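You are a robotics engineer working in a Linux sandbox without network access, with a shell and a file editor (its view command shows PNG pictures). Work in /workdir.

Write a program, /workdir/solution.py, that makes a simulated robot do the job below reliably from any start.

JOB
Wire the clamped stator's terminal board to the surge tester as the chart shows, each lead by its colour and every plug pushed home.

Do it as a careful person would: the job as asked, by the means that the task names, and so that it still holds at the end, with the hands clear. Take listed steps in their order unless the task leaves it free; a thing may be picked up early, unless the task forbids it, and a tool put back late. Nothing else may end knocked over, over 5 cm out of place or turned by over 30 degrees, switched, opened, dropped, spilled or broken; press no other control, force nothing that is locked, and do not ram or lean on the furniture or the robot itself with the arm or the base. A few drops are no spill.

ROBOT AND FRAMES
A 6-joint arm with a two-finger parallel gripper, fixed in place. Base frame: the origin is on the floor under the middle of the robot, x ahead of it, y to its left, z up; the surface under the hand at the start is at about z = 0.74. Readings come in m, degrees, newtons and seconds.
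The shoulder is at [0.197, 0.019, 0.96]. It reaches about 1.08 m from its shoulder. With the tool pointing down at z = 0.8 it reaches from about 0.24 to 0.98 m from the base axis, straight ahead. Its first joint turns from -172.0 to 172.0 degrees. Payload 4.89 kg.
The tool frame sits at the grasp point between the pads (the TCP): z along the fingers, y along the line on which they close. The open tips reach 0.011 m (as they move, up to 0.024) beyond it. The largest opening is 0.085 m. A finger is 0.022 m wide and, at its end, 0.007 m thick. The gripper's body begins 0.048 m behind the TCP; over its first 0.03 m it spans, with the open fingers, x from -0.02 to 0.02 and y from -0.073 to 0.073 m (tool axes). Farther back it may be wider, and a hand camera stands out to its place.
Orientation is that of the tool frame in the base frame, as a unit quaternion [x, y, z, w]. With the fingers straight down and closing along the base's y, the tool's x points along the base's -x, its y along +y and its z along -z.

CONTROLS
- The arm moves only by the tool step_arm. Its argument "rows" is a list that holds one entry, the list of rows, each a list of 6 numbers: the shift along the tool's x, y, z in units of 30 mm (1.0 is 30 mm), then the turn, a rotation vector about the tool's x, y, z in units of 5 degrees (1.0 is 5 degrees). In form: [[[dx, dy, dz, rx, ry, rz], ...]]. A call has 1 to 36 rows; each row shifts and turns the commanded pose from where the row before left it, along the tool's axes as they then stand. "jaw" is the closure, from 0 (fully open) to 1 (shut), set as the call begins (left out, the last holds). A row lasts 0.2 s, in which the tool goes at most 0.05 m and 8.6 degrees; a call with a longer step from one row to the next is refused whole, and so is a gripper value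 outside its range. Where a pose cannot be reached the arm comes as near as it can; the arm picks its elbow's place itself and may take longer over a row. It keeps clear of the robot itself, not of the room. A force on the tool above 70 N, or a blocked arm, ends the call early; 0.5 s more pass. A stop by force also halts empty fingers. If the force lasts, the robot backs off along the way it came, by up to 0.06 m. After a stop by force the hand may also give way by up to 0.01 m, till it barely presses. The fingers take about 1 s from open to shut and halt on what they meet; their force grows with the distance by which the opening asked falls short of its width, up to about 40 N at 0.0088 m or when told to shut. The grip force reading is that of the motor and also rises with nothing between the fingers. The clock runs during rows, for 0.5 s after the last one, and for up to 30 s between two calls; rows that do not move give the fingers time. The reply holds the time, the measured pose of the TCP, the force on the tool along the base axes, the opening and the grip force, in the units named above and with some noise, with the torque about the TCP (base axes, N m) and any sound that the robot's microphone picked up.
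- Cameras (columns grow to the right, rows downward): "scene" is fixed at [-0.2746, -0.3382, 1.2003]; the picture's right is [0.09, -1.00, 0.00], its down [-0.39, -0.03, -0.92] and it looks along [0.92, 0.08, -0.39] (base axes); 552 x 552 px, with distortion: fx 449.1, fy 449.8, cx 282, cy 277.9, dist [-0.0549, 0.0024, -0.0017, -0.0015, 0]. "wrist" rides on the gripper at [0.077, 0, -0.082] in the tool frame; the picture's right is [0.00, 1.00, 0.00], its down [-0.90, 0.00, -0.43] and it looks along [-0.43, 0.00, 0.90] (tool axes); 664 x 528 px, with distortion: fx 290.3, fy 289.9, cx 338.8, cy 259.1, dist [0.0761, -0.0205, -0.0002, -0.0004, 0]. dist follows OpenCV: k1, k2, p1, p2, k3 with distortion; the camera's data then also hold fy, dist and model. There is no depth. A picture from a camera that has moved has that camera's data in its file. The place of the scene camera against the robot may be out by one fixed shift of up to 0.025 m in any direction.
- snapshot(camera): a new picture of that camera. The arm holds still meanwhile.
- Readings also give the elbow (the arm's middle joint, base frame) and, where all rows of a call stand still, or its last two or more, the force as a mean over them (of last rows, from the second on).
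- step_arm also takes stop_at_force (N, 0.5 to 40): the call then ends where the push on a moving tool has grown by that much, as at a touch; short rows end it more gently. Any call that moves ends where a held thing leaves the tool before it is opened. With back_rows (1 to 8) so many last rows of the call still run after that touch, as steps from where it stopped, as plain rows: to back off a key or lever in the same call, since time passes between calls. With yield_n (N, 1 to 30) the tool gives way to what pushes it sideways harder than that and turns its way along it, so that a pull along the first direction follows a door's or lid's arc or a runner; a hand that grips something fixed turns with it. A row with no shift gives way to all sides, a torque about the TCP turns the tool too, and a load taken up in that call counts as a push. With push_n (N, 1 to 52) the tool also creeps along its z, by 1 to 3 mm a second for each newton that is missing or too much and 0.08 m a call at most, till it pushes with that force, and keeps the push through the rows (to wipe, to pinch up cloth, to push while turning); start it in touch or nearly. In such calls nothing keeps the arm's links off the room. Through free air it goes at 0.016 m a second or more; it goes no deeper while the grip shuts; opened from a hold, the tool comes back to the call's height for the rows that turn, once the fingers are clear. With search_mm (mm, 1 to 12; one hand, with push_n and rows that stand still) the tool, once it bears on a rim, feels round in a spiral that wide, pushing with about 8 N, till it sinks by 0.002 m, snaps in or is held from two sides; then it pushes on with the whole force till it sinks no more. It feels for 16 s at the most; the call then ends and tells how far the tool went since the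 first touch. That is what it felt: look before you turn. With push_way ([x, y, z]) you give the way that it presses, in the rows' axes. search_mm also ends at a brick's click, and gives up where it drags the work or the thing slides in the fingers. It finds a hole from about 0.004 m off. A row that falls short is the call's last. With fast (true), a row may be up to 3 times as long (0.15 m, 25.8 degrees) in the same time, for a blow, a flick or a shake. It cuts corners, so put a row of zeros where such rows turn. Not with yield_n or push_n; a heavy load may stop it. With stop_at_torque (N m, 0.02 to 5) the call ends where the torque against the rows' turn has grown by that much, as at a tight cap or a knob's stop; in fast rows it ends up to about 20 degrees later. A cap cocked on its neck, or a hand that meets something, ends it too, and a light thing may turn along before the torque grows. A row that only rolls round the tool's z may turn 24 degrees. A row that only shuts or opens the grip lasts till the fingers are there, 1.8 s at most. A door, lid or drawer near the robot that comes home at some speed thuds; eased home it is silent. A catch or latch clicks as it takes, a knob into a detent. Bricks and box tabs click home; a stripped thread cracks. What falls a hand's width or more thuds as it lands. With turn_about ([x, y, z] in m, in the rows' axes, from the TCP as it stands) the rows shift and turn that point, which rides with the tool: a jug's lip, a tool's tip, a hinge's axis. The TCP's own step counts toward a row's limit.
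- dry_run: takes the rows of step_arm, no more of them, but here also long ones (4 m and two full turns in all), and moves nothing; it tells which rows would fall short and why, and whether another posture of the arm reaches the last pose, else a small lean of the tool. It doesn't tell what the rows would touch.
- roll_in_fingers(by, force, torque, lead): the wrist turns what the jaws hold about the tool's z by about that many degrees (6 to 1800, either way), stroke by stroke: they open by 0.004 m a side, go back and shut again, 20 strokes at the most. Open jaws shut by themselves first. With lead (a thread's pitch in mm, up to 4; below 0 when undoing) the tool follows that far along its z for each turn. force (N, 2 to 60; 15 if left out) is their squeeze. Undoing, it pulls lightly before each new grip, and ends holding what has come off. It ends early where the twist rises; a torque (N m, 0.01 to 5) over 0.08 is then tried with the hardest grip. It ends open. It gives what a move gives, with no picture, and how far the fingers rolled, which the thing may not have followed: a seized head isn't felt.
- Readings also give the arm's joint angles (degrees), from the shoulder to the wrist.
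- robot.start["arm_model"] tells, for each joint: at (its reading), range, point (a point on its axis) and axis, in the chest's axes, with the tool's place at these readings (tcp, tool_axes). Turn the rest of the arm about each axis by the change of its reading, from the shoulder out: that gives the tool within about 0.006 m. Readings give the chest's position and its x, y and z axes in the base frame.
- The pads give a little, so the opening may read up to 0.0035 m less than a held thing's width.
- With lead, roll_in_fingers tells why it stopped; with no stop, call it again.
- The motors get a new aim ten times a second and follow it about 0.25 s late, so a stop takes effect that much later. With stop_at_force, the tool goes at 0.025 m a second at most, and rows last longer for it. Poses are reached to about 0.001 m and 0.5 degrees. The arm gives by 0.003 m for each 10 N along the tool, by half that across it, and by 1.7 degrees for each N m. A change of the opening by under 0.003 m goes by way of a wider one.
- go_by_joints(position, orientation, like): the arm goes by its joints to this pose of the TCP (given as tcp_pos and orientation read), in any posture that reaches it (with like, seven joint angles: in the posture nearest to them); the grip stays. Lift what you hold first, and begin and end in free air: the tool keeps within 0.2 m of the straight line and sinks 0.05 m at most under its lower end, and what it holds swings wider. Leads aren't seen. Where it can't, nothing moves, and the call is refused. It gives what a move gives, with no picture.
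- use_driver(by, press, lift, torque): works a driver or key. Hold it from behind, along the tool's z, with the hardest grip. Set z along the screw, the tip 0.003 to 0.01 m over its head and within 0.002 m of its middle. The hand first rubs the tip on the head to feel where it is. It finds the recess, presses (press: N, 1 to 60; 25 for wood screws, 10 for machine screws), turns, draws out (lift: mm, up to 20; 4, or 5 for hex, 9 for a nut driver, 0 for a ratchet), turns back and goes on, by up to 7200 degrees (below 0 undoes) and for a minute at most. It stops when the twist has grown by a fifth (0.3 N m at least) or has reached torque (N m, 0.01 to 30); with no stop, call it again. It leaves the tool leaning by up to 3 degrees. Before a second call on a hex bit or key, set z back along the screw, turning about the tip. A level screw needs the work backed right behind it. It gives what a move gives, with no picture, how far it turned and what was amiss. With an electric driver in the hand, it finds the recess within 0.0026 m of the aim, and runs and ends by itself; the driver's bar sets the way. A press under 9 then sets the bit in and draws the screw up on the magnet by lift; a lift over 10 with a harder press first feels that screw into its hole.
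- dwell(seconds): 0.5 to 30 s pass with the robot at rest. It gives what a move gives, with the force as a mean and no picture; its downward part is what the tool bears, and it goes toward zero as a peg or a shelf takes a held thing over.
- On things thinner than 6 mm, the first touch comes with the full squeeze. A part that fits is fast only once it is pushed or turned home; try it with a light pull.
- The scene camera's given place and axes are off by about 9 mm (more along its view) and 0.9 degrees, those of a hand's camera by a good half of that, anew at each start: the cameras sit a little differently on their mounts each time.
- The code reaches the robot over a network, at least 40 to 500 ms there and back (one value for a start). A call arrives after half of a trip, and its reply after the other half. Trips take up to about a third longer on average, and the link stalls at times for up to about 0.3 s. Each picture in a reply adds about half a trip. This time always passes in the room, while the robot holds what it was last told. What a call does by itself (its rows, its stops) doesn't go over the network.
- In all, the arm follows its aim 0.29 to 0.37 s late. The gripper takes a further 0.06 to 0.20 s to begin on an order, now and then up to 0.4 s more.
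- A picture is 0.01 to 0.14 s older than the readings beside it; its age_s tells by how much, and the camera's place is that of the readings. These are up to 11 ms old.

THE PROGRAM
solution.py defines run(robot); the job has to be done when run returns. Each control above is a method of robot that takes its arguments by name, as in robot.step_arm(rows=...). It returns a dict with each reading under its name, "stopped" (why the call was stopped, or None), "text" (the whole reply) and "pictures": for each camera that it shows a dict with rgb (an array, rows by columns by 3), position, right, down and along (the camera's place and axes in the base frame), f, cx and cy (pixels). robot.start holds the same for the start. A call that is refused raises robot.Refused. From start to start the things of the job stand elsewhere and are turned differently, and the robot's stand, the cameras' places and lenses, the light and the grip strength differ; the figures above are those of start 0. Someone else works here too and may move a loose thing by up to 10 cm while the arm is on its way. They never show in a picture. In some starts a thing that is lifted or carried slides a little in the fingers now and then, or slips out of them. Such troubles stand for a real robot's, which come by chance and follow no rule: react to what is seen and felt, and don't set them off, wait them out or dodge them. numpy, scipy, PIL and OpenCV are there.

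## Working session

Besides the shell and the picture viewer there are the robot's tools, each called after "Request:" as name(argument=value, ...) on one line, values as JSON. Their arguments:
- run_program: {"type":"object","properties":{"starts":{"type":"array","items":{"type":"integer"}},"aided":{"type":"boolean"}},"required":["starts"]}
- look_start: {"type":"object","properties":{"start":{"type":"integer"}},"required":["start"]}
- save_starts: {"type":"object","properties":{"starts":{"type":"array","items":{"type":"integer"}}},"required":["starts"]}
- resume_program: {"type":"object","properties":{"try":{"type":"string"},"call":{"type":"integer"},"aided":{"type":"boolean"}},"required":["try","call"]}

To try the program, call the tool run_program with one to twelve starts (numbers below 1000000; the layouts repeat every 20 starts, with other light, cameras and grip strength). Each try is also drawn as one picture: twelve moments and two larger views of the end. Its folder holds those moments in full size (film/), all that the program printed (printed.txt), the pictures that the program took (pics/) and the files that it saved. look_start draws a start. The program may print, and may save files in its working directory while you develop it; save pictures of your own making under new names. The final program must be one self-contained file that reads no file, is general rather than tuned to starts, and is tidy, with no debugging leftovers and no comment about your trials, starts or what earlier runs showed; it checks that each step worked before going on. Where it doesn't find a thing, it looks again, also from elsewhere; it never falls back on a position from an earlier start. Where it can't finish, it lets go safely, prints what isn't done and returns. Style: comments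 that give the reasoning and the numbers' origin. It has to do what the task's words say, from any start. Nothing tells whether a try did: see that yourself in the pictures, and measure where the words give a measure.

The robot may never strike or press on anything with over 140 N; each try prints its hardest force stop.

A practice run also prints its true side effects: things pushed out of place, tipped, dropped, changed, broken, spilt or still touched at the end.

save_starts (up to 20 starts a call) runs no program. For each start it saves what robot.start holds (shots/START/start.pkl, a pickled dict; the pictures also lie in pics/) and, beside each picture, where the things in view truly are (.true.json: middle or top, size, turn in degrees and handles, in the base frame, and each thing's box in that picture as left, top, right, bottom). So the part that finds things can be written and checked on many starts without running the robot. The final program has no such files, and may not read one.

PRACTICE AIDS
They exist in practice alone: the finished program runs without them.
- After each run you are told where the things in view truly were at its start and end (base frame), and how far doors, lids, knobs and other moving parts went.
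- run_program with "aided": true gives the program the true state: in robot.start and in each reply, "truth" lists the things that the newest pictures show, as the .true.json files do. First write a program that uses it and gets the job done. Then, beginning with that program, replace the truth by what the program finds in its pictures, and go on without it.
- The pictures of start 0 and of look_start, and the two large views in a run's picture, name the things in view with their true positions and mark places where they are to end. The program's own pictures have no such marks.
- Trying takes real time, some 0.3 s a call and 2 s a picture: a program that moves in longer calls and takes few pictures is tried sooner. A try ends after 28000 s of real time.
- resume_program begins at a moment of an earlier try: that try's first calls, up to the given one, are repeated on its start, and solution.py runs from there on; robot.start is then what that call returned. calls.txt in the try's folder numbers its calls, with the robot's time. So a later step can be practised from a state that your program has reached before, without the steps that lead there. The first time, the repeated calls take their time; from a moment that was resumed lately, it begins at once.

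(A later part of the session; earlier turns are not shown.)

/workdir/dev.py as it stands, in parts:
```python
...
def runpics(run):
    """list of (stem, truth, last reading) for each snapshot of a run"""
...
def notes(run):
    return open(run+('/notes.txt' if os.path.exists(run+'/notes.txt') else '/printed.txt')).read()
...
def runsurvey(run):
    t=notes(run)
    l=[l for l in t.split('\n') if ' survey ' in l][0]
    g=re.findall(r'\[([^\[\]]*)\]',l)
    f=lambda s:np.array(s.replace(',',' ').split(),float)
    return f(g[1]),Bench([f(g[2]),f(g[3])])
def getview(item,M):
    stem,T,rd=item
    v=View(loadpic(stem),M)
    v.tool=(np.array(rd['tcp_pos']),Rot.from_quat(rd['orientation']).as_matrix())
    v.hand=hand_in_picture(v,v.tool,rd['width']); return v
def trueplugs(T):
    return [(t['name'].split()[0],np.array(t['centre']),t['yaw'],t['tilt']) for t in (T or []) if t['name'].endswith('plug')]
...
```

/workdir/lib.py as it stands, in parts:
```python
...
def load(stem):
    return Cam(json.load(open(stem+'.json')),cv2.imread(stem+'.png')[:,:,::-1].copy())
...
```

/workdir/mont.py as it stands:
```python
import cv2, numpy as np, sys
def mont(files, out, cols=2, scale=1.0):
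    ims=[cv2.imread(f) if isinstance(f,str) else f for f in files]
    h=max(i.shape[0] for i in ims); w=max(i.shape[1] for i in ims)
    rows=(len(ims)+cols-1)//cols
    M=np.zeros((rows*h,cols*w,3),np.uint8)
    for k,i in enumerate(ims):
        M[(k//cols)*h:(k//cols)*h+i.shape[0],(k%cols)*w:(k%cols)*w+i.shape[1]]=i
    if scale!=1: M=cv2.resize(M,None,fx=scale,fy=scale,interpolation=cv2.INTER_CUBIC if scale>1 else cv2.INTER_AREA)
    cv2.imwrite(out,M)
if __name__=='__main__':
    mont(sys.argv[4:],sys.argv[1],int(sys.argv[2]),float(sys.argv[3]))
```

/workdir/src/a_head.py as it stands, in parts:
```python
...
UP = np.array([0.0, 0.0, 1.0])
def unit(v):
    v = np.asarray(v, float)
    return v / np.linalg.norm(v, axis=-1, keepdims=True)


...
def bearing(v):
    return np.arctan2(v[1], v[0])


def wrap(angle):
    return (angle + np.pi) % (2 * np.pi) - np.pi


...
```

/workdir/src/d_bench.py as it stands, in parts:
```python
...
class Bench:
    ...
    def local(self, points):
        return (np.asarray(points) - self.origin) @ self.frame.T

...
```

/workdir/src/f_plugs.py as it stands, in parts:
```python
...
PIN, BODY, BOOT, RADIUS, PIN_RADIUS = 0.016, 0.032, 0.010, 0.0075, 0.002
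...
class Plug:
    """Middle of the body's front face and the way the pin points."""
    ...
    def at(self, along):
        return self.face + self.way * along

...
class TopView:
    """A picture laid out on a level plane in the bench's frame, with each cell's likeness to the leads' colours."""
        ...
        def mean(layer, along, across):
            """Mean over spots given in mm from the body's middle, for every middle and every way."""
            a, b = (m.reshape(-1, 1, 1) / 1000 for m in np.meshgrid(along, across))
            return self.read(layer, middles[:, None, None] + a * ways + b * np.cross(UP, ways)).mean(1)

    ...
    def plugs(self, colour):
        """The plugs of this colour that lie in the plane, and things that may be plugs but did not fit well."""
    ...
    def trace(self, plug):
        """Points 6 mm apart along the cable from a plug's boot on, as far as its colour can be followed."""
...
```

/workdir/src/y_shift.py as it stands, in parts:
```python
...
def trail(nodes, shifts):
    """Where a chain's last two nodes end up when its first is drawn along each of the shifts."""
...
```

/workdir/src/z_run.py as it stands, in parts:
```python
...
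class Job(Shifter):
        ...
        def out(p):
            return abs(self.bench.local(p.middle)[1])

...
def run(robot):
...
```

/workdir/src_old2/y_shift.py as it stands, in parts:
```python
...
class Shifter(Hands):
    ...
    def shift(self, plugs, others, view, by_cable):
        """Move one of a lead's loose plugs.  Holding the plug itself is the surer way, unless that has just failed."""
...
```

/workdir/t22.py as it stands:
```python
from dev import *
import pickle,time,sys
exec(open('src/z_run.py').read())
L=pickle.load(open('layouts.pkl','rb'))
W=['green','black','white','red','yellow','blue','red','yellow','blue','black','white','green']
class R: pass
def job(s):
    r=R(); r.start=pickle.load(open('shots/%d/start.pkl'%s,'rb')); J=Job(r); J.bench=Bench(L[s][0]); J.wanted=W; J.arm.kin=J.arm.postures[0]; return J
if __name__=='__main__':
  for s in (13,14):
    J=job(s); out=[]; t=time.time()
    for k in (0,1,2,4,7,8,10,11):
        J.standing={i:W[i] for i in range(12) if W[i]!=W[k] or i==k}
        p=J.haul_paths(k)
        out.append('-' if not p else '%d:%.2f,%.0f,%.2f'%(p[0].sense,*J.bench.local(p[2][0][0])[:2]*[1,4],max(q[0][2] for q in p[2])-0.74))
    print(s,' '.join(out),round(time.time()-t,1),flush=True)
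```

View /workdir/v/a.png

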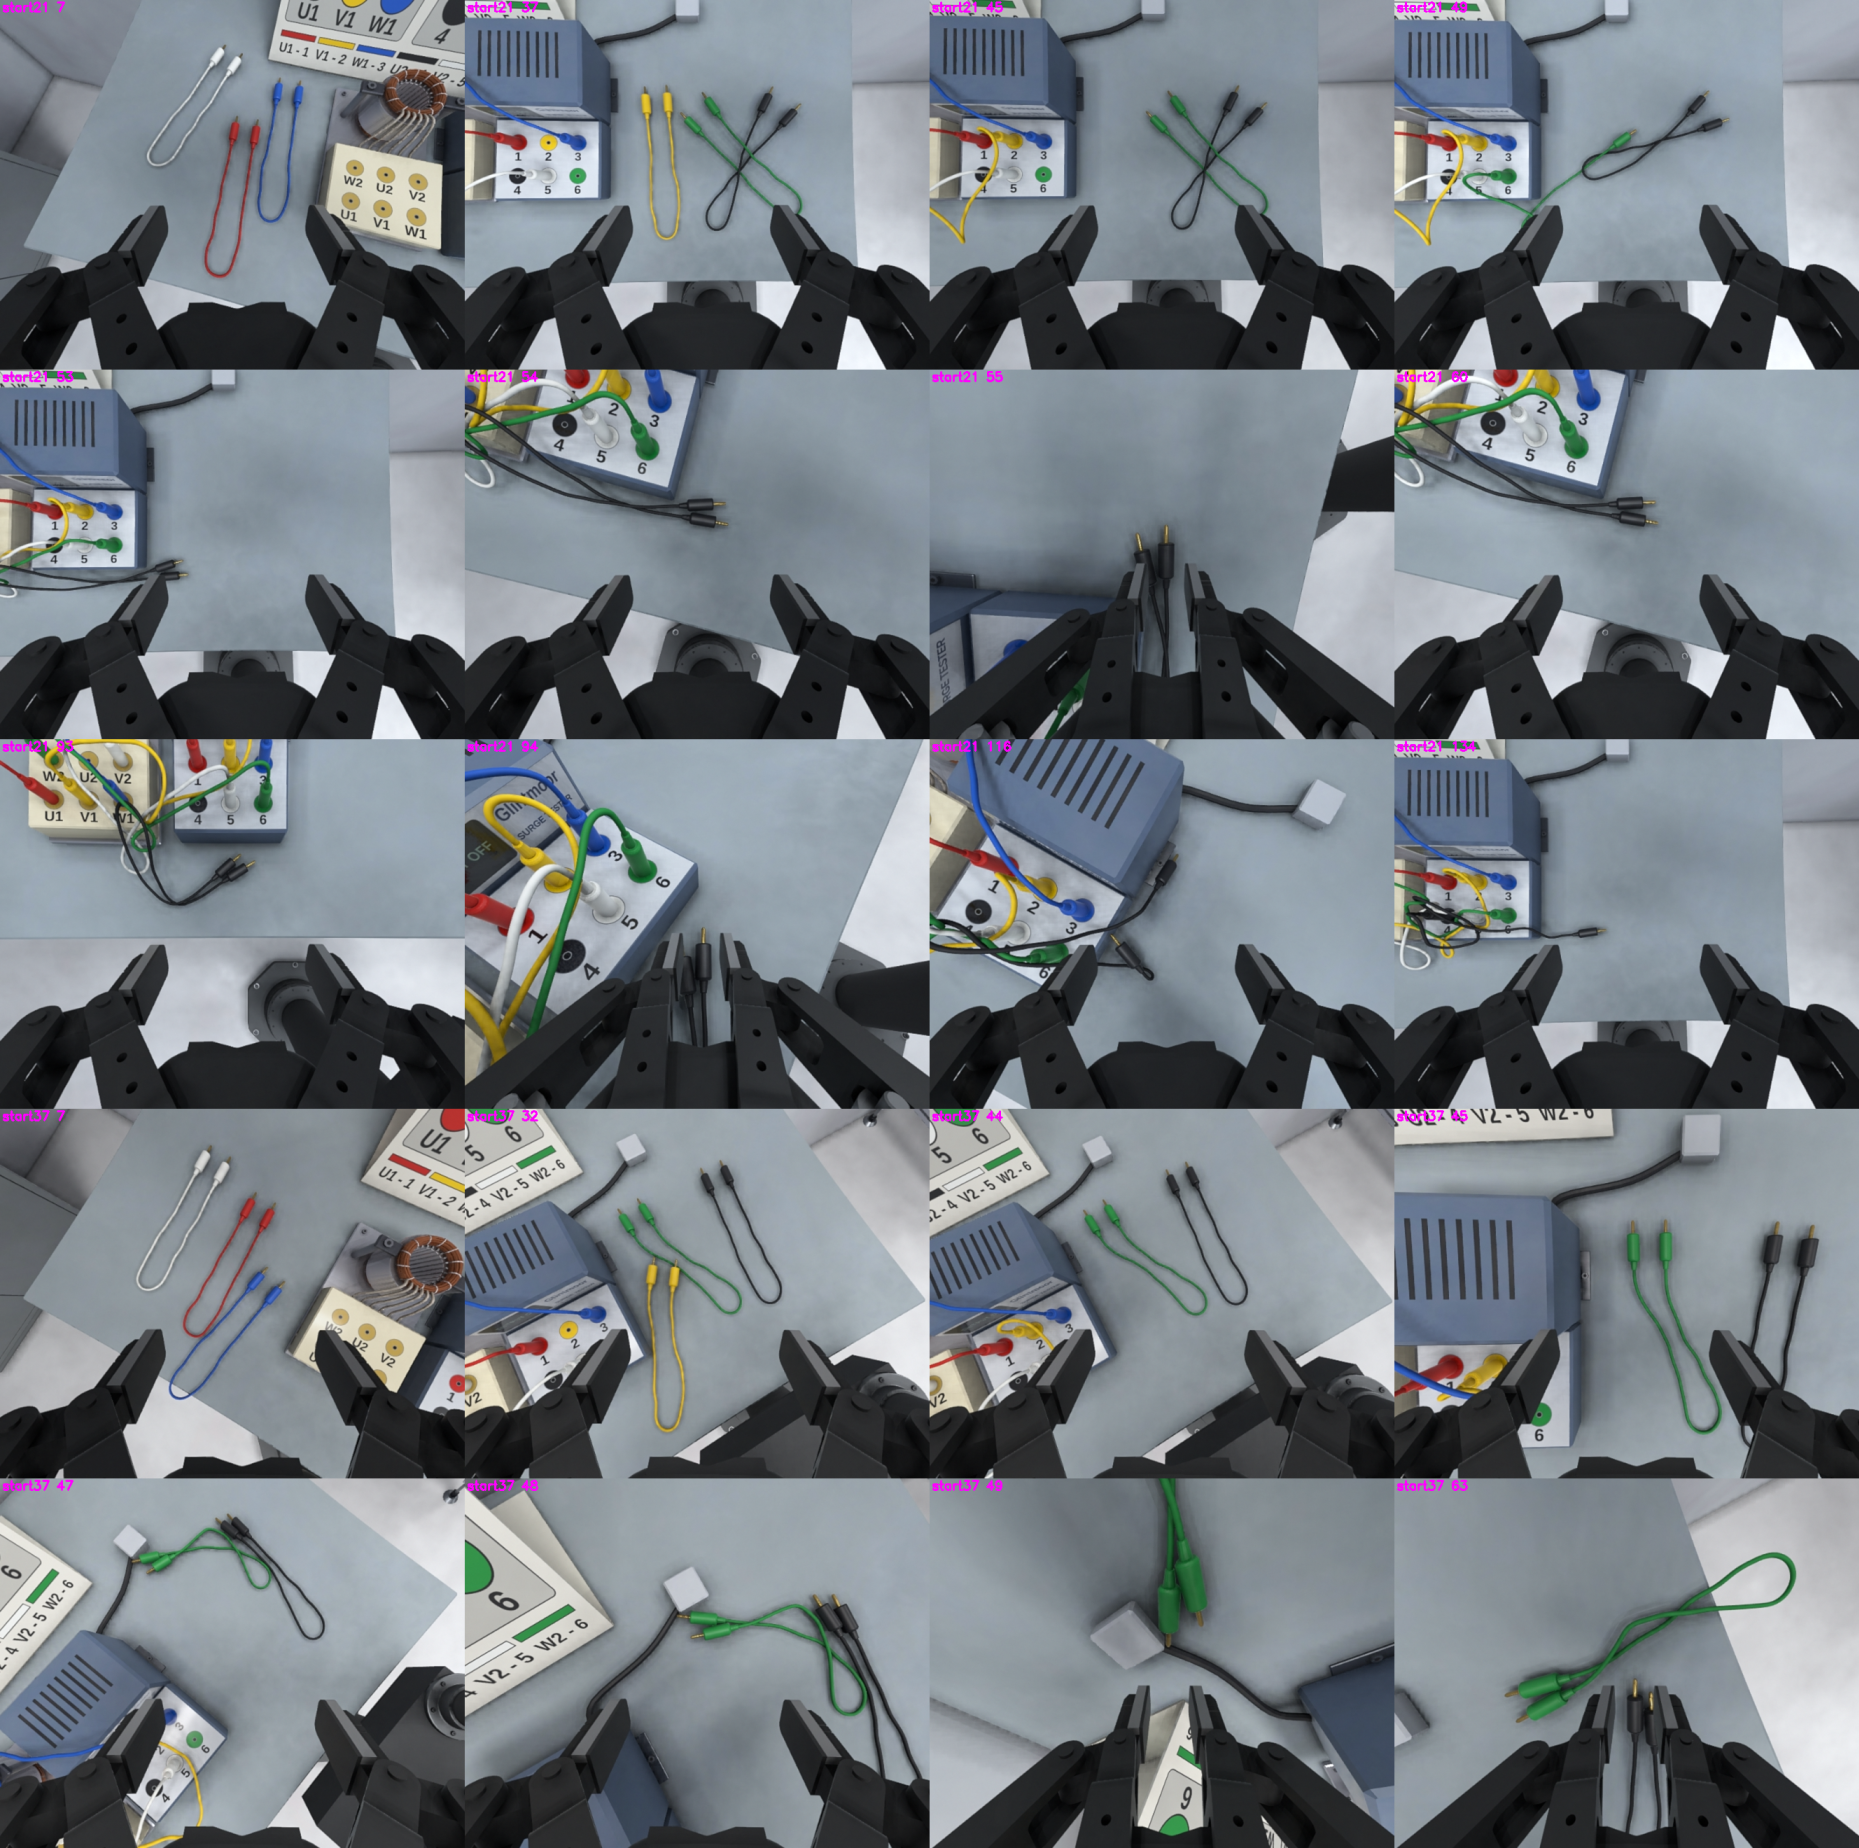

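```bash
cd /workdir; cat t24.py | head -40; cat > t32.py <<'E'
from dev import *
import sys,pickle
from multiprocessing import Pool
# draws: what the plug really did
def one(run):
    if ' survey ' not in notes(run): return []
    try: M,b=runsurvey(run)
    except Exception: return []
    P=runpics(run); out=[]
    L={json.loads(l)['call']:json.loads(l) for l in open(run+'/log.jsonl')}
    N=notes(run).split('\n'); col=None
    for j,l in enumerate(N):
        w=l.split()
        if len(w)<5: continue
        n=int(w[0][1:]); k=int(w[1][1:])
        if w[3]=='==': col=w[4]
        if w[3]=='draw':
            g=[np.array(x.split(),float) for x in re.findall(r'\[([^\[\]]*)\]',l)[1:]]
            if len(g)<3: continue
            nxt=[x for x in N[j+1:j+8] if ' grip ' in x or ' trouble ' in x or ' seen ' in x]
            if len(nxt)<2 or ' grip ' not in nxt[0] or ' seen ' not in nxt[1]: continue
            gc=int(nxt[0].split()[0][1:]); k2=int(nxt[1].split()[1][1:])
            point=b.at(*g[0]); v=getview(P[k-1],M); T=TopView(v,b,RADIUS,point,0.3); C=TopView(v,b,0.002,point,0.3)
            c=[(np.linalg.norm(C.trace(p)-point,axis=1).min()+1e-4*np.linalg.norm(C.trace(p)-point,axis=1).argmin(),i,p) for i,p in enumerate(T.plugs(col)[0][:2])]
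            if not c: continue
            d,_,p=min(c); line=C.trace(p); i=np.linalg.norm(line-point,axis=1).argmin()
            if d>0.008: continue
            pose=lambda r:(np.array(r['tcp_pos']),Rot.from_quat(r['orientation']).as_matrix())
            e=gc
            while 'tcp_pos' in L[e+1] and L[e+1]['width']<0.008: e+=1
            a,z=pose(L[gc]),pose(L[e]); rot=Rot.from_matrix(z[1]@a[1].T); shift=z[0]+rot.apply(point-a[0])-point; shift[2]=0
            v2=getview(P[k2-1],M); after=TopView(v2,b,RADIUS,point,0.33).plugs(col)[0][:2]
            out.append(dict(run=run[5:],k=k,col=col,line=line,i=i,plug=(p.face,p.way),shift=shift,rot=rot.as_rotvec()[2],after=[(q.face,q.way) for q in after],pred=b.at(*g[2])))
    return out
R=sum(Pool(2).map(one,sorted(glob.glob('runs/01[2356]_*'))),[]); pickle.dump(R,open('draws.pkl','wb')); print(len(R))
E
time python3 t32.py
```

```text
# offline dry test of the decision code on saved pictures
from t22 import *
import dev
def note(*a): print('   ',*[np.round(x,3) if isinstance(x,(float,np.floating,np.ndarray)) else x for x in a])
dev.note=note
import t22; t22.note=note
class Stop(Exception): pass
def stop(*a,**k): raise Stop
for run,ks in (('015_start8',(20,)),('015_start15',(14,)),('015_start14',(70,))):
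  for k in ks:
    J=job(int(run.split('start')[1])); M,b=runsurvey('runs/'+run); J.bench=b; v=getview(runpics('runs/'+run)[k-1],M)
    J.look_at=lambda *a,**k:v; J.grip_plug=J.grip_cable=J.reach_standing=stop
    sv=np.sign(b.local(v.pos)[1]); J.side=sv
    t=time.time()
    for n in range(2):
        try: J.work_on(*J.choose(list(COLOURS)))
        except Stop: pass
        except Trouble as e: print(e)
        print(run,k,'t',round(time.time()-t,1))
45
real	2m25.441s
user	3m13.671s
sys	0m2.492s
```

```bash
cd /workdir; cat t22.py; cat > t33.py <<'E'
from dev import *
import pickle
R=pickle.load(open('draws.pkl','rb'))
for r in R:
    line,i=r['line'],r['i']; p=Plug('',*r['plug']); pt=line[i]; way=unit(line[max(i-2,0)]-line[min(i+2,len(line)-1)])
    ang=wrap(bearing(r['shift'])-bearing(-way))
    bo,mi=trail(np.vstack([line[i:2:-5],line[0],np.r_[p.middle[:2],line[0,2]]]),r['shift'][None])
    ch=(mi[0],bearing(mi[0]-bo[0])); T=Rot.from_rotvec(UP*r['rot'])
    rg=(pt+T.apply(p.middle-pt)+r['shift'],bearing(p.way)+r['rot'])
    A=[Plug('',*a) for a in r['after']]
    if not A: continue
    q=min(A,key=lambda q:min(np.linalg.norm((q.middle-m[0])[:2]) for m in (ch,rg)))
    e=lambda m:'%4d %4d'%(np.linalg.norm((q.middle-m[0])[:2])*1000,np.degrees(wrap(bearing(q.way)-m[1])))
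    print(r['run'],r['k'],r['col'][:3],'L %3d d %3d ang %4d rot %4d'%(i*6+26,np.linalg.norm(r['shift'])*1000,np.degrees(ang),np.degrees(r['rot'])),'| turned %4d'%np.degrees(wrap(bearing(q.way)-bearing(p.way))),'| chain',e(ch),'| rigid',e(rg))
E
python3 t33.py
```

```text
from dev import *
import pickle,time,sys
exec(open('src/z_run.py').read())
L=pickle.load(open('layouts.pkl','rb'))
W=['green','black','white','red','yellow','blue','red','yellow','blue','black','white','green']
class R: pass
def job(s):
    r=R(); r.start=pickle.load(open('shots/%d/start.pkl'%s,'rb')); J=Job(r); J.bench=Bench(L[s][0]); J.wanted=W; J.arm.kin=J.arm.postures[0]; return J
if __name__=='__main__':
  for s in (13,14):
    J=job(s); out=[]; t=time.time()
    for k in (0,1,2,4,7,8,10,11):
        J.standing={i:W[i] for i in range(12) if W[i]!=W[k] or i==k}
        p=J.haul_paths(k)
        out.append('-' if not p else '%d:%.2f,%.0f,%.2f'%(p[0].sense,*J.bench.local(p[2][0][0])[:2]*[1,4],max(q[0][2] for q in p[2])-0.74))
    print(s,' '.join(out),round(time.time()-t,1),flush=True)
013_start13 12 yel L 158 d 210 ang  -44 rot  -42 | turned  -40 | chain    2   -4 | rigid    3    2
013_start14 44 yel L 104 d 200 ang  -99 rot  -28 | turned  -32 | chain   78   51 | rigid   43   -4
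013_start14 87 red L 128 d  79 ang   -3 rot    0 | turned    9 | chain   40  -87 | rigid   27    9
013_start14 102 red L  56 d  50 ang   71 rot    0 | turned   23 | chain   12    0 | rigid   19   22
013_start17 26 yel L  50 d  49 ang   57 rot   28 | turned   15 | chain   27  -20 | rigid   17  -12
013_start17 34 gre L 122 d 210 ang  -86 rot    0 | turned  -27 | chain   39    5 | rigid   73  -27
013_start17 53 blu L 194 d  80 ang  -86 rot  -57 | turned  -13 | chain   27  -10 | rigid  115   43
013_start18 50 gre L  62 d  49 ang   41 rot   42 | turned   57 | chain   70   91 | rigid   16   14
013_start19 58 whi L  50 d 119 ang   71 rot    0 | turned  -13 | chain   61  -82 | rigid   16  -13
013_start19 67 whi L  50 d 117 ang   57 rot    0 | turned    7 | chain   34  -45 | rigid   16    7
013_start7 67 whi L  80 d  79 ang   -3 rot    0 | turned    4 | chain    2   -6 | rigid   10    4
015_start1 61 whi L 146 d 160 ang   12 rot   14 | turned   15 | chain    0    4 | rigid    1    1
015_start1 73 whi L  50 d  51 ang   23 rot   28 | turned    3 | chain   35  -11 | rigid   41  -25
015_start14 14 yel L 122 d 210 ang  -26 rot  -28 | turned  -84 | chain   18  -33 | rigid   50  -56
015_start15 88 whi L 230 d 211 ang   72 rot   57 | turned   26 | chain    9    9 | rigid   84  -30
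015_start17 26 gre L  50 d 160 ang  100 rot   28 | turned    6 | chain   75 -106 | rigid   14  -22
015_start17 47 bla L  50 d  79 ang  -43 rot  -42 | turned   13 | chain   52   48 | rigid   56   56
015_start18 13 yel L 158 d 210 ang   86 rot   57 | turned   61 | chain   52   -3 | rigid    2    4
015_start18 89 whi L  50 d  80 ang  -16 rot  -14 | turned  -28 | chain    4   -3 | rigid   13  -13
015_start18 95 whi L  74 d  80 ang  -27 rot  -28 | turned    3 | chain    3   21 | rigid   10   32
016_start21 26 whi L  50 d 118 ang   56 rot    0 | turned  -20 | chain   60  -77 | rigid   18  -21
016_start21 60 bla L  86 d 123 ang   40 rot   28 | turned   36 | chain    7   10 | rigid   14    8
016_start21 100 bla L  50 d 115 ang   97 rot   57 | turned  -22 | chain   60 -110 | rigid   49  -79
016_start33 37 yel L  50 d 120 ang   73 rot   57 | turned   17 | chain   30  -50 | rigid   19  -39
016_start33 80 bla L  50 d  51 ang   96 rot   57 | turned  -17 | chain   28  -57 | rigid   31  -74
016_start33 87 bla L  50 d  80 ang   84 rot   57 | turned  -10 | chain   30  -72 | rigid   23  -67
016_start33 95 bla L  62 d  51 ang   18 rot   14 | turned  -18 | chain   28   36 | rigid   21  -32
016_start33 101 bla L  62 d  79 ang  -86 rot  -57 | turned    0 | chain   51   14 | rigid   22   58
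016_start33 107 bla L  62 d  50 ang    0 rot    0 | turned  -30 | chain    3   33 | rigid   43  -30
016_start33 113 bla L  56 d  77 ang  -99 rot  -57 | turned    0 | chain   44   19 | rigid   24   58
016_start34 39 whi L 104 d 119 ang  -27 rot  -28 | turned    7 | chain   19   10 | rigid   43   36
016_start36 44 blu L  50 d  80 ang  -27 rot  -28 | turned  -18 | chain    3    3 | rigid    3   10
016_start36 55 blu L  50 d  49 ang    0 rot    0 | turned    1 | chain    1    1 | rigid    1    1
016_start37 45 gre L  98 d 209 ang  100 rot   56 | turned   52 | chain   92  -69 | rigid   14   -4
016_start37 59 gre L  98 d 159 ang   72 rot   57 | turned   39 | chain   20   -9 | rigid   24  -18
016_start37 78 bla L  68 d  79 ang  -40 rot    0 | turned   29 | chain   43   58 | rigid    6   29
016_start37 103 gre L 170 d  49 ang   -1 rot    0 | turned    7 | chain   27   -4 | rigid   34    7
016_start37 109 gre L  50 d  80 ang   70 rot   57 | turned   23 | chain   36  -47 | rigid   22  -33
016_start37 115 gre L  74 d 121 ang   42 rot   21 | turned   11 | chain   51  -62 | rigid    5   -9
016_start37 121 gre L 122 d 159 ang   71 rot   57 | turned   47 | chain   15  -22 | rigid   20  -10
016_start37 124 gre L  50 d  49 ang  -69 rot  -56 | turned  -15 | chain   12   13 | rigid   21   41
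016_start37 127 gre L  50 d  78 ang   27 rot   27 | turned   28 | chain    4  -14 | rigid   10    0
016_start38 39 yel L  74 d  79 ang   71 rot   57 | turned   10 | chain   46  -30 | rigid   48  -47
016_start38 69 yel L  50 d 118 ang   96 rot   57 | turned   35 | chain   90  -48 | rigid   93  -21
```

```bash
cd /workdir; cat > t34.py <<'E'
from dev import *
import pickle
H=[]
for run in sorted(glob.glob('runs/01[56]_*')):
    if ' survey ' not in notes(run): continue
    M,b=runsurvey(run); P=runpics(run); col=None
    for l in notes(run).split('\n'):
        w=l.split()
        if len(w)>5 and w[3]=='==': col=w[4]
        if len(w)>5 and w[3]=='held':
            k=int(w[1][1:]); g=re.findall(r'\[([^\[\]]*)\]',l); f=lambda s:np.array(s.split(),float)
            held=f(g[1]),unit(f(g[2])); rd=P[k-1][2]; pl,R=np.array(rd['tcp_pos']),Rot.from_quat(rd['orientation']).as_matrix()
            T=[((p-pl)@R,t) for c,p,y,t in trueplugs(P[k-1][1]) if c==col and np.linalg.norm(p-pl)<0.05]
            if not T: continue
            c,t=T[0]; exp=held[0]-held[1]*0.0125; ab=np.cross([0,1,0],held[1]); d=(c-exp)*1000
            H.append(dict(run=run,k=k,col=col,held=held,M=M,turn=float(w[-3]),slide=float(w[-2]),side=float(w[-1]),along=d@held[1],across=d@ab,y=d[1],tilt=t))
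pickle.dump(H,open('holds.pkl','wb'))
print(len(H),np.median([h['along'] for h in H]),np.median([h['across'] for h in H]))
m=np.median([h['along'] for h in H])
for h in H:
    if not -7<h['turn']<4 or abs(h['slide'])>2 or abs(h['along']-m)>2 or h['tilt']>4:
        print(h['run'][5:],h['k'],h['col'][:3],'meas turn %5.1f slide %5.1f side %4.1f | true tilt %3d along %5.1f across %5.1f y %4.1f'%(h['turn'],h['slide'],h['side'],h['tilt'],h['along']-m,h['across'],h['y']),'  <<<' if abs(h['slide']-h['along']+m)>3 or abs(abs(h['turn'])-h['tilt'])>6 else '')
E
python3 t34.py
```

```text
279 -0.5865621928408706 -0.06568025894585186
015_start0 32 bla meas turn  -6.3 slide   0.3 side -1.0 | true tilt   1 along  12.0 across  -0.9 y  0.3   <<<
015_start0 34 bla meas turn  -6.3 slide   0.0 side -0.8 | true tilt   2 along  12.2 across  -1.4 y  1.7   <<<
015_start0 36 bla meas turn  -4.6 slide  11.5 side  1.1 | true tilt   3 along  11.8 across  -1.3 y  1.5 
015_start0 63 blu meas turn   0.0 slide  -2.4 side  0.1 | true tilt   1 along  -1.3 across  -0.8 y  0.3 
015_start1 40 bla meas turn  19.5 slide  -7.4 side -0.5 | true tilt   0 along  -7.1 across  -0.1 y -0.4   <<<
015_start1 48 bla meas turn  -3.4 slide  -1.4 side -0.6 | true tilt   5 along  -1.7 across   1.9 y -0.3 
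015_start11 19 yel meas turn  -0.6 slide   4.4 side  1.7 | true tilt   3 along   4.7 across   0.3 y  0.8 
015_start11 52 red meas turn  -1.1 slide   5.6 side -0.7 | true tilt   2 along   6.4 across   0.1 y -0.8 
015_start12 42 red meas turn  -0.6 slide   2.1 side  0.2 | true tilt   0 along   2.3 across   0.3 y  0.2 
015_start14 31 yel meas turn   2.9 slide  -3.9 side  0.1 | true tilt   3 along  -3.4 across  -0.1 y -0.3 
015_start14 60 bla meas turn  -8.0 slide   0.6 side -0.4 | true tilt  18 along  -2.2 across   3.2 y -0.0   <<<
015_start14 62 bla meas turn  -3.4 slide  -1.3 side  0.0 | true tilt   9 along  -2.9 across   4.1 y  0.6 
015_start14 64 bla meas turn  -4.6 slide  -0.7 side -0.1 | true tilt   8 along  -2.5 across   4.8 y -0.0 
015_start14 66 bla meas turn  -2.9 slide  -0.7 side  0.7 | true tilt   7 along  -2.9 across   4.4 y  0.5 
015_start14 94 bla meas turn -10.3 slide  -0.3 side  0.4 | true tilt  13 along  -0.4 across   3.1 y -0.2 
015_start15 13 yel meas turn  -0.6 slide  -4.2 side  0.6 | true tilt   2 along  -3.1 across   0.1 y  0.0 
015_start15 17 yel meas turn  -2.9 slide   3.8 side  0.9 | true tilt   2 along   4.7 across  -0.6 y  0.9 
015_start15 56 gre meas turn  -2.3 slide  -2.1 side  0.3 | true tilt   0 along  -1.1 across  -0.2 y  0.0 
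015_start17 54 bla meas turn  -0.6 slide   4.6 side -0.8 | true tilt   2 along   5.0 across  -0.5 y -0.7 
015_start18 56 blu meas turn  -0.6 slide  -6.0 side -0.1 | true tilt   1 along  -5.9 across  -0.9 y -0.2 
015_start18 58 blu meas turn   0.6 slide  -4.2 side  0.3 | true tilt   1 along  -2.8 across  -0.9 y -0.1 
015_start3 18 yel meas turn  -2.9 slide   4.7 side  0.3 | true tilt   2 along   3.4 across   0.4 y  0.5 
015_start8 15 yel meas turn  -0.6 slide  -2.1 side  0.7 | true tilt   1 along  -0.7 across   0.4 y -0.1 
016_start20 45 yel meas turn -10.3 slide   9.0 side  2.0 | true tilt   5 along   6.4 across   0.3 y  1.3 
016_start20 47 yel meas turn  10.3 slide  -1.4 side  1.7 | true tilt  12 along  -2.6 across   3.2 y -0.9 
016_start21 107 bla meas turn  22.3 slide   3.9 side -0.6 | true tilt  24 along   1.1 across  15.2 y -0.3 
016_start21 122 bla meas turn  -4.0 slide  -1.8 side  0.3 | true tilt   6 along  -1.9 across   3.1 y -0.6 
016_start21 124 bla meas turn  -3.4 slide  -1.4 side  0.0 | true tilt   6 along  -1.6 across   3.1 y -0.3 
016_start21 126 bla meas turn  -0.6 slide  -1.8 side  0.1 | true tilt   5 along  -2.1 across   2.5 y -0.0 
016_start21 128 bla meas turn  -2.3 slide  -1.1 side  0.1 | true tilt   5 along  -1.5 across   2.9 y -0.2 
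016_start21 139 bla meas turn   0.0 slide  -5.3 side  0.4 | true tilt   0 along  -4.8 across  -0.1 y -0.6 
016_start26 18 red meas turn  -0.6 slide  -2.1 side -0.3 | true tilt   1 along  -0.6 across  -0.2 y -0.1 
016_start26 29 blu meas turn   4.0 slide   3.5 side -0.1 | true tilt   3 along   4.7 across   1.1 y  0.1 
016_start26 47 yel meas turn  -2.9 slide  -2.5 side  0.4 | true tilt   1 along  -1.7 across   0.6 y  0.3 
016_start29 39 yel meas turn   9.2 slide   2.1 side  0.7 | true tilt   1 along  -4.5 across  14.4 y -0.1   <<<
016_start29 41 yel meas turn  -1.1 slide   0.9 side  0.8 | true tilt   8 along  -4.0 across  14.4 y -0.9   <<<
016_start29 43 yel meas turn  -3.4 slide   0.7 side  0.7 | true tilt   8 along  -3.8 across  14.5 y -0.6   <<<
016_start29 45 yel meas turn  -2.9 slide   0.7 side  0.5 | true tilt   8 along  -3.6 across  13.6 y -0.9   <<<
016_start31 15 blu meas turn  -8.0 slide   0.0 side -0.3 | true tilt  14 along   0.3 across   3.6 y  0.1 
016_start31 17 blu meas turn  -0.6 slide  -0.0 side -0.3 | true tilt   5 along  -0.9 across   4.1 y  0.2 
016_start31 19 blu meas turn   0.0 slide  -0.4 side -0.3 | true tilt   6 along  -0.5 across   4.6 y  0.8 
016_start31 69 bla meas turn   1.7 slide  -2.1 side -0.1 | true tilt   1 along  -1.8 across   0.6 y  0.3 
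016_start33 35 whi meas turn   4.6 slide  -0.3 side  0.7 | true tilt   1 along   0.8 across  -0.6 y  0.5 
016_start33 57 yel meas turn   0.0 slide   2.5 side  0.4 | true tilt   0 along   3.5 across  -0.4 y  0.5 
016_start33 72 bla meas turn   2.3 slide -13.3 side  0.6 | true tilt   1 along -12.9 across  -0.3 y  0.5 
016_start33 78 bla meas turn  30.9 slide  -6.7 side  1.0 | true tilt   0 along  -6.0 across  -0.4 y  0.4   <<<
016_start34 31 red meas turn   1.1 slide   0.0 side  0.5 | true tilt   5 along  -0.2 across  -0.8 y -0.1 
016_start34 45 whi meas turn   0.0 slide   2.1 side -0.4 | true tilt   2 along   2.5 across  -0.6 y  0.3 
016_start34 54 whi meas turn  32.1 slide  13.3 side  1.6 | true tilt  15 along  13.4 across   1.7 y  3.5   <<<
016_start34 64 whi meas turn   5.2 slide  -1.7 side -0.6 | true tilt   7 along  -2.3 across   1.4 y  0.1 
016_start34 70 whi meas turn   5.7 slide  -1.4 side -0.8 | true tilt   3 along  -1.0 across   1.3 y  0.9 
016_start34 77 whi meas turn  13.8 slide  -2.4 side -0.4 | true tilt  17 along  -3.7 across   3.5 y  0.3 
016_start34 83 whi meas turn  26.9 slide   0.7 side  0.4 | true tilt  21 along   0.9 across   4.8 y -0.1 
016_start34 94 whi meas turn  22.3 slide   2.8 side -0.5 | true tilt  19 along   0.4 across   6.1 y  0.3 
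016_start34 103 whi meas turn  20.6 slide   0.7 side  0.9 | true tilt  20 along  -0.0 across   5.1 y -0.2 
016_start34 108 whi meas turn  20.1 slide   0.0 side  0.5 | true tilt  18 along  -0.0 across   4.8 y -0.4 
016_start34 116 whi meas turn  17.8 slide   0.4 side  0.4 | true tilt  16 along   0.1 across   4.5 y -0.6 
016_start34 122 whi meas turn  21.2 slide   1.8 side  0.0 | true tilt  18 along   1.2 across   5.2 y -0.1 
016_start34 173 bla meas turn   4.0 slide  -0.7 side -0.4 | true tilt   4 along  -0.2 across   0.3 y  0.7 
016_start35 32 red meas turn   5.2 slide   4.6 side  1.5 | true tilt   3 along   5.4 across   0.6 y -0.6 
016_start35 50 yel meas turn  -1.1 slide  -4.6 side -0.4 | true tilt   1 along  -4.6 across  -0.1 y -0.1 
016_start36 17 gre meas turn -13.2 slide  15.2 side  1.5 | true tilt  13 along   8.6 across  -0.8 y  3.0   <<<
016_start37 43 yel meas turn   0.6 slide   5.1 side  1.6 | true tilt   5 along   5.7 across  -0.1 y  1.2 
016_start37 69 bla meas turn  23.5 slide  10.5 side  2.2 | true tilt  16 along   9.2 across  -0.5 y -4.2   <<<
016_start37 74 bla meas turn  -4.6 slide  -0.7 side  0.0 | true tilt   8 along  -0.7 across   3.4 y -0.1 
016_start37 76 bla meas turn  -4.0 slide  -0.3 side -0.1 | true tilt   7 along  -1.6 across   3.3 y  0.0 
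016_start38 75 yel meas turn   1.1 slide   1.4 side -0.4 | true tilt   3 along   2.0 across   0.5 y -0.1 
```

```bash
cd /workdir; cp -r src src_old5; cat > t35.py <<'E'
from dev import *
ims=[]
for run,k in (('016_start37',45),('016_start37',48),('016_start21',37),('016_start34',7),('016_start33',67),('016_start38',7),('016_start38',8),('016_start29',7)):
    M,b=runsurvey('runs/'+run); v=getview(runpics('runs/'+run)[k-1],M)
    t=b.local(b.sockets[6:].mean(0)); T=TopView(v,b,0.004,b.at(t[0]+0.2,t[1]-0.15),0.2)
    im=cv2.resize(T.rgb[::-1,::-1,::-1],None,fx=1.8,fy=1.8).copy()
    s=im.shape[0]/0.4
    for x in np.arange(0,0.41,0.05):
        cv2.line(im,(0,int((0.4-x)*s)),(999,int((0.4-x)*s)),(255,0,255),1); cv2.putText(im,'%.2f'%x,(0,int((0.4-x)*s)),0,0.4,(255,0,0))
        cv2.line(im,(int(x*s),0),(int(x*s),999),(255,0,255),1); cv2.putText(im,'%.2f'%(0.05-x),(int(x*s),12),0,0.4,(255,0,0))
    print(run,k,b.local(v.pos)-t*[1,1,0])
    ims.append(im)
mont(ims,'v/a.png',4,1)
E
python3 t35.py
```

```text
016_start37 45 [ 0.1164 -0.1408  0.2529]
016_start37 48 [ 0.1795 -0.1846  0.2487]
016_start21 37 [-0.0479 -0.2376  0.3672]
016_start34 7 [-0.0438 -0.2369  0.3606]
016_start33 67 [-0.0464 -0.2355  0.3519]
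016_start38 7 [-0.0336  0.3998  0.351 ]
016_start38 8 [-0.0343  0.3996  0.3511]
016_start29 7 [-0.0375  0.4253  0.3639]
```

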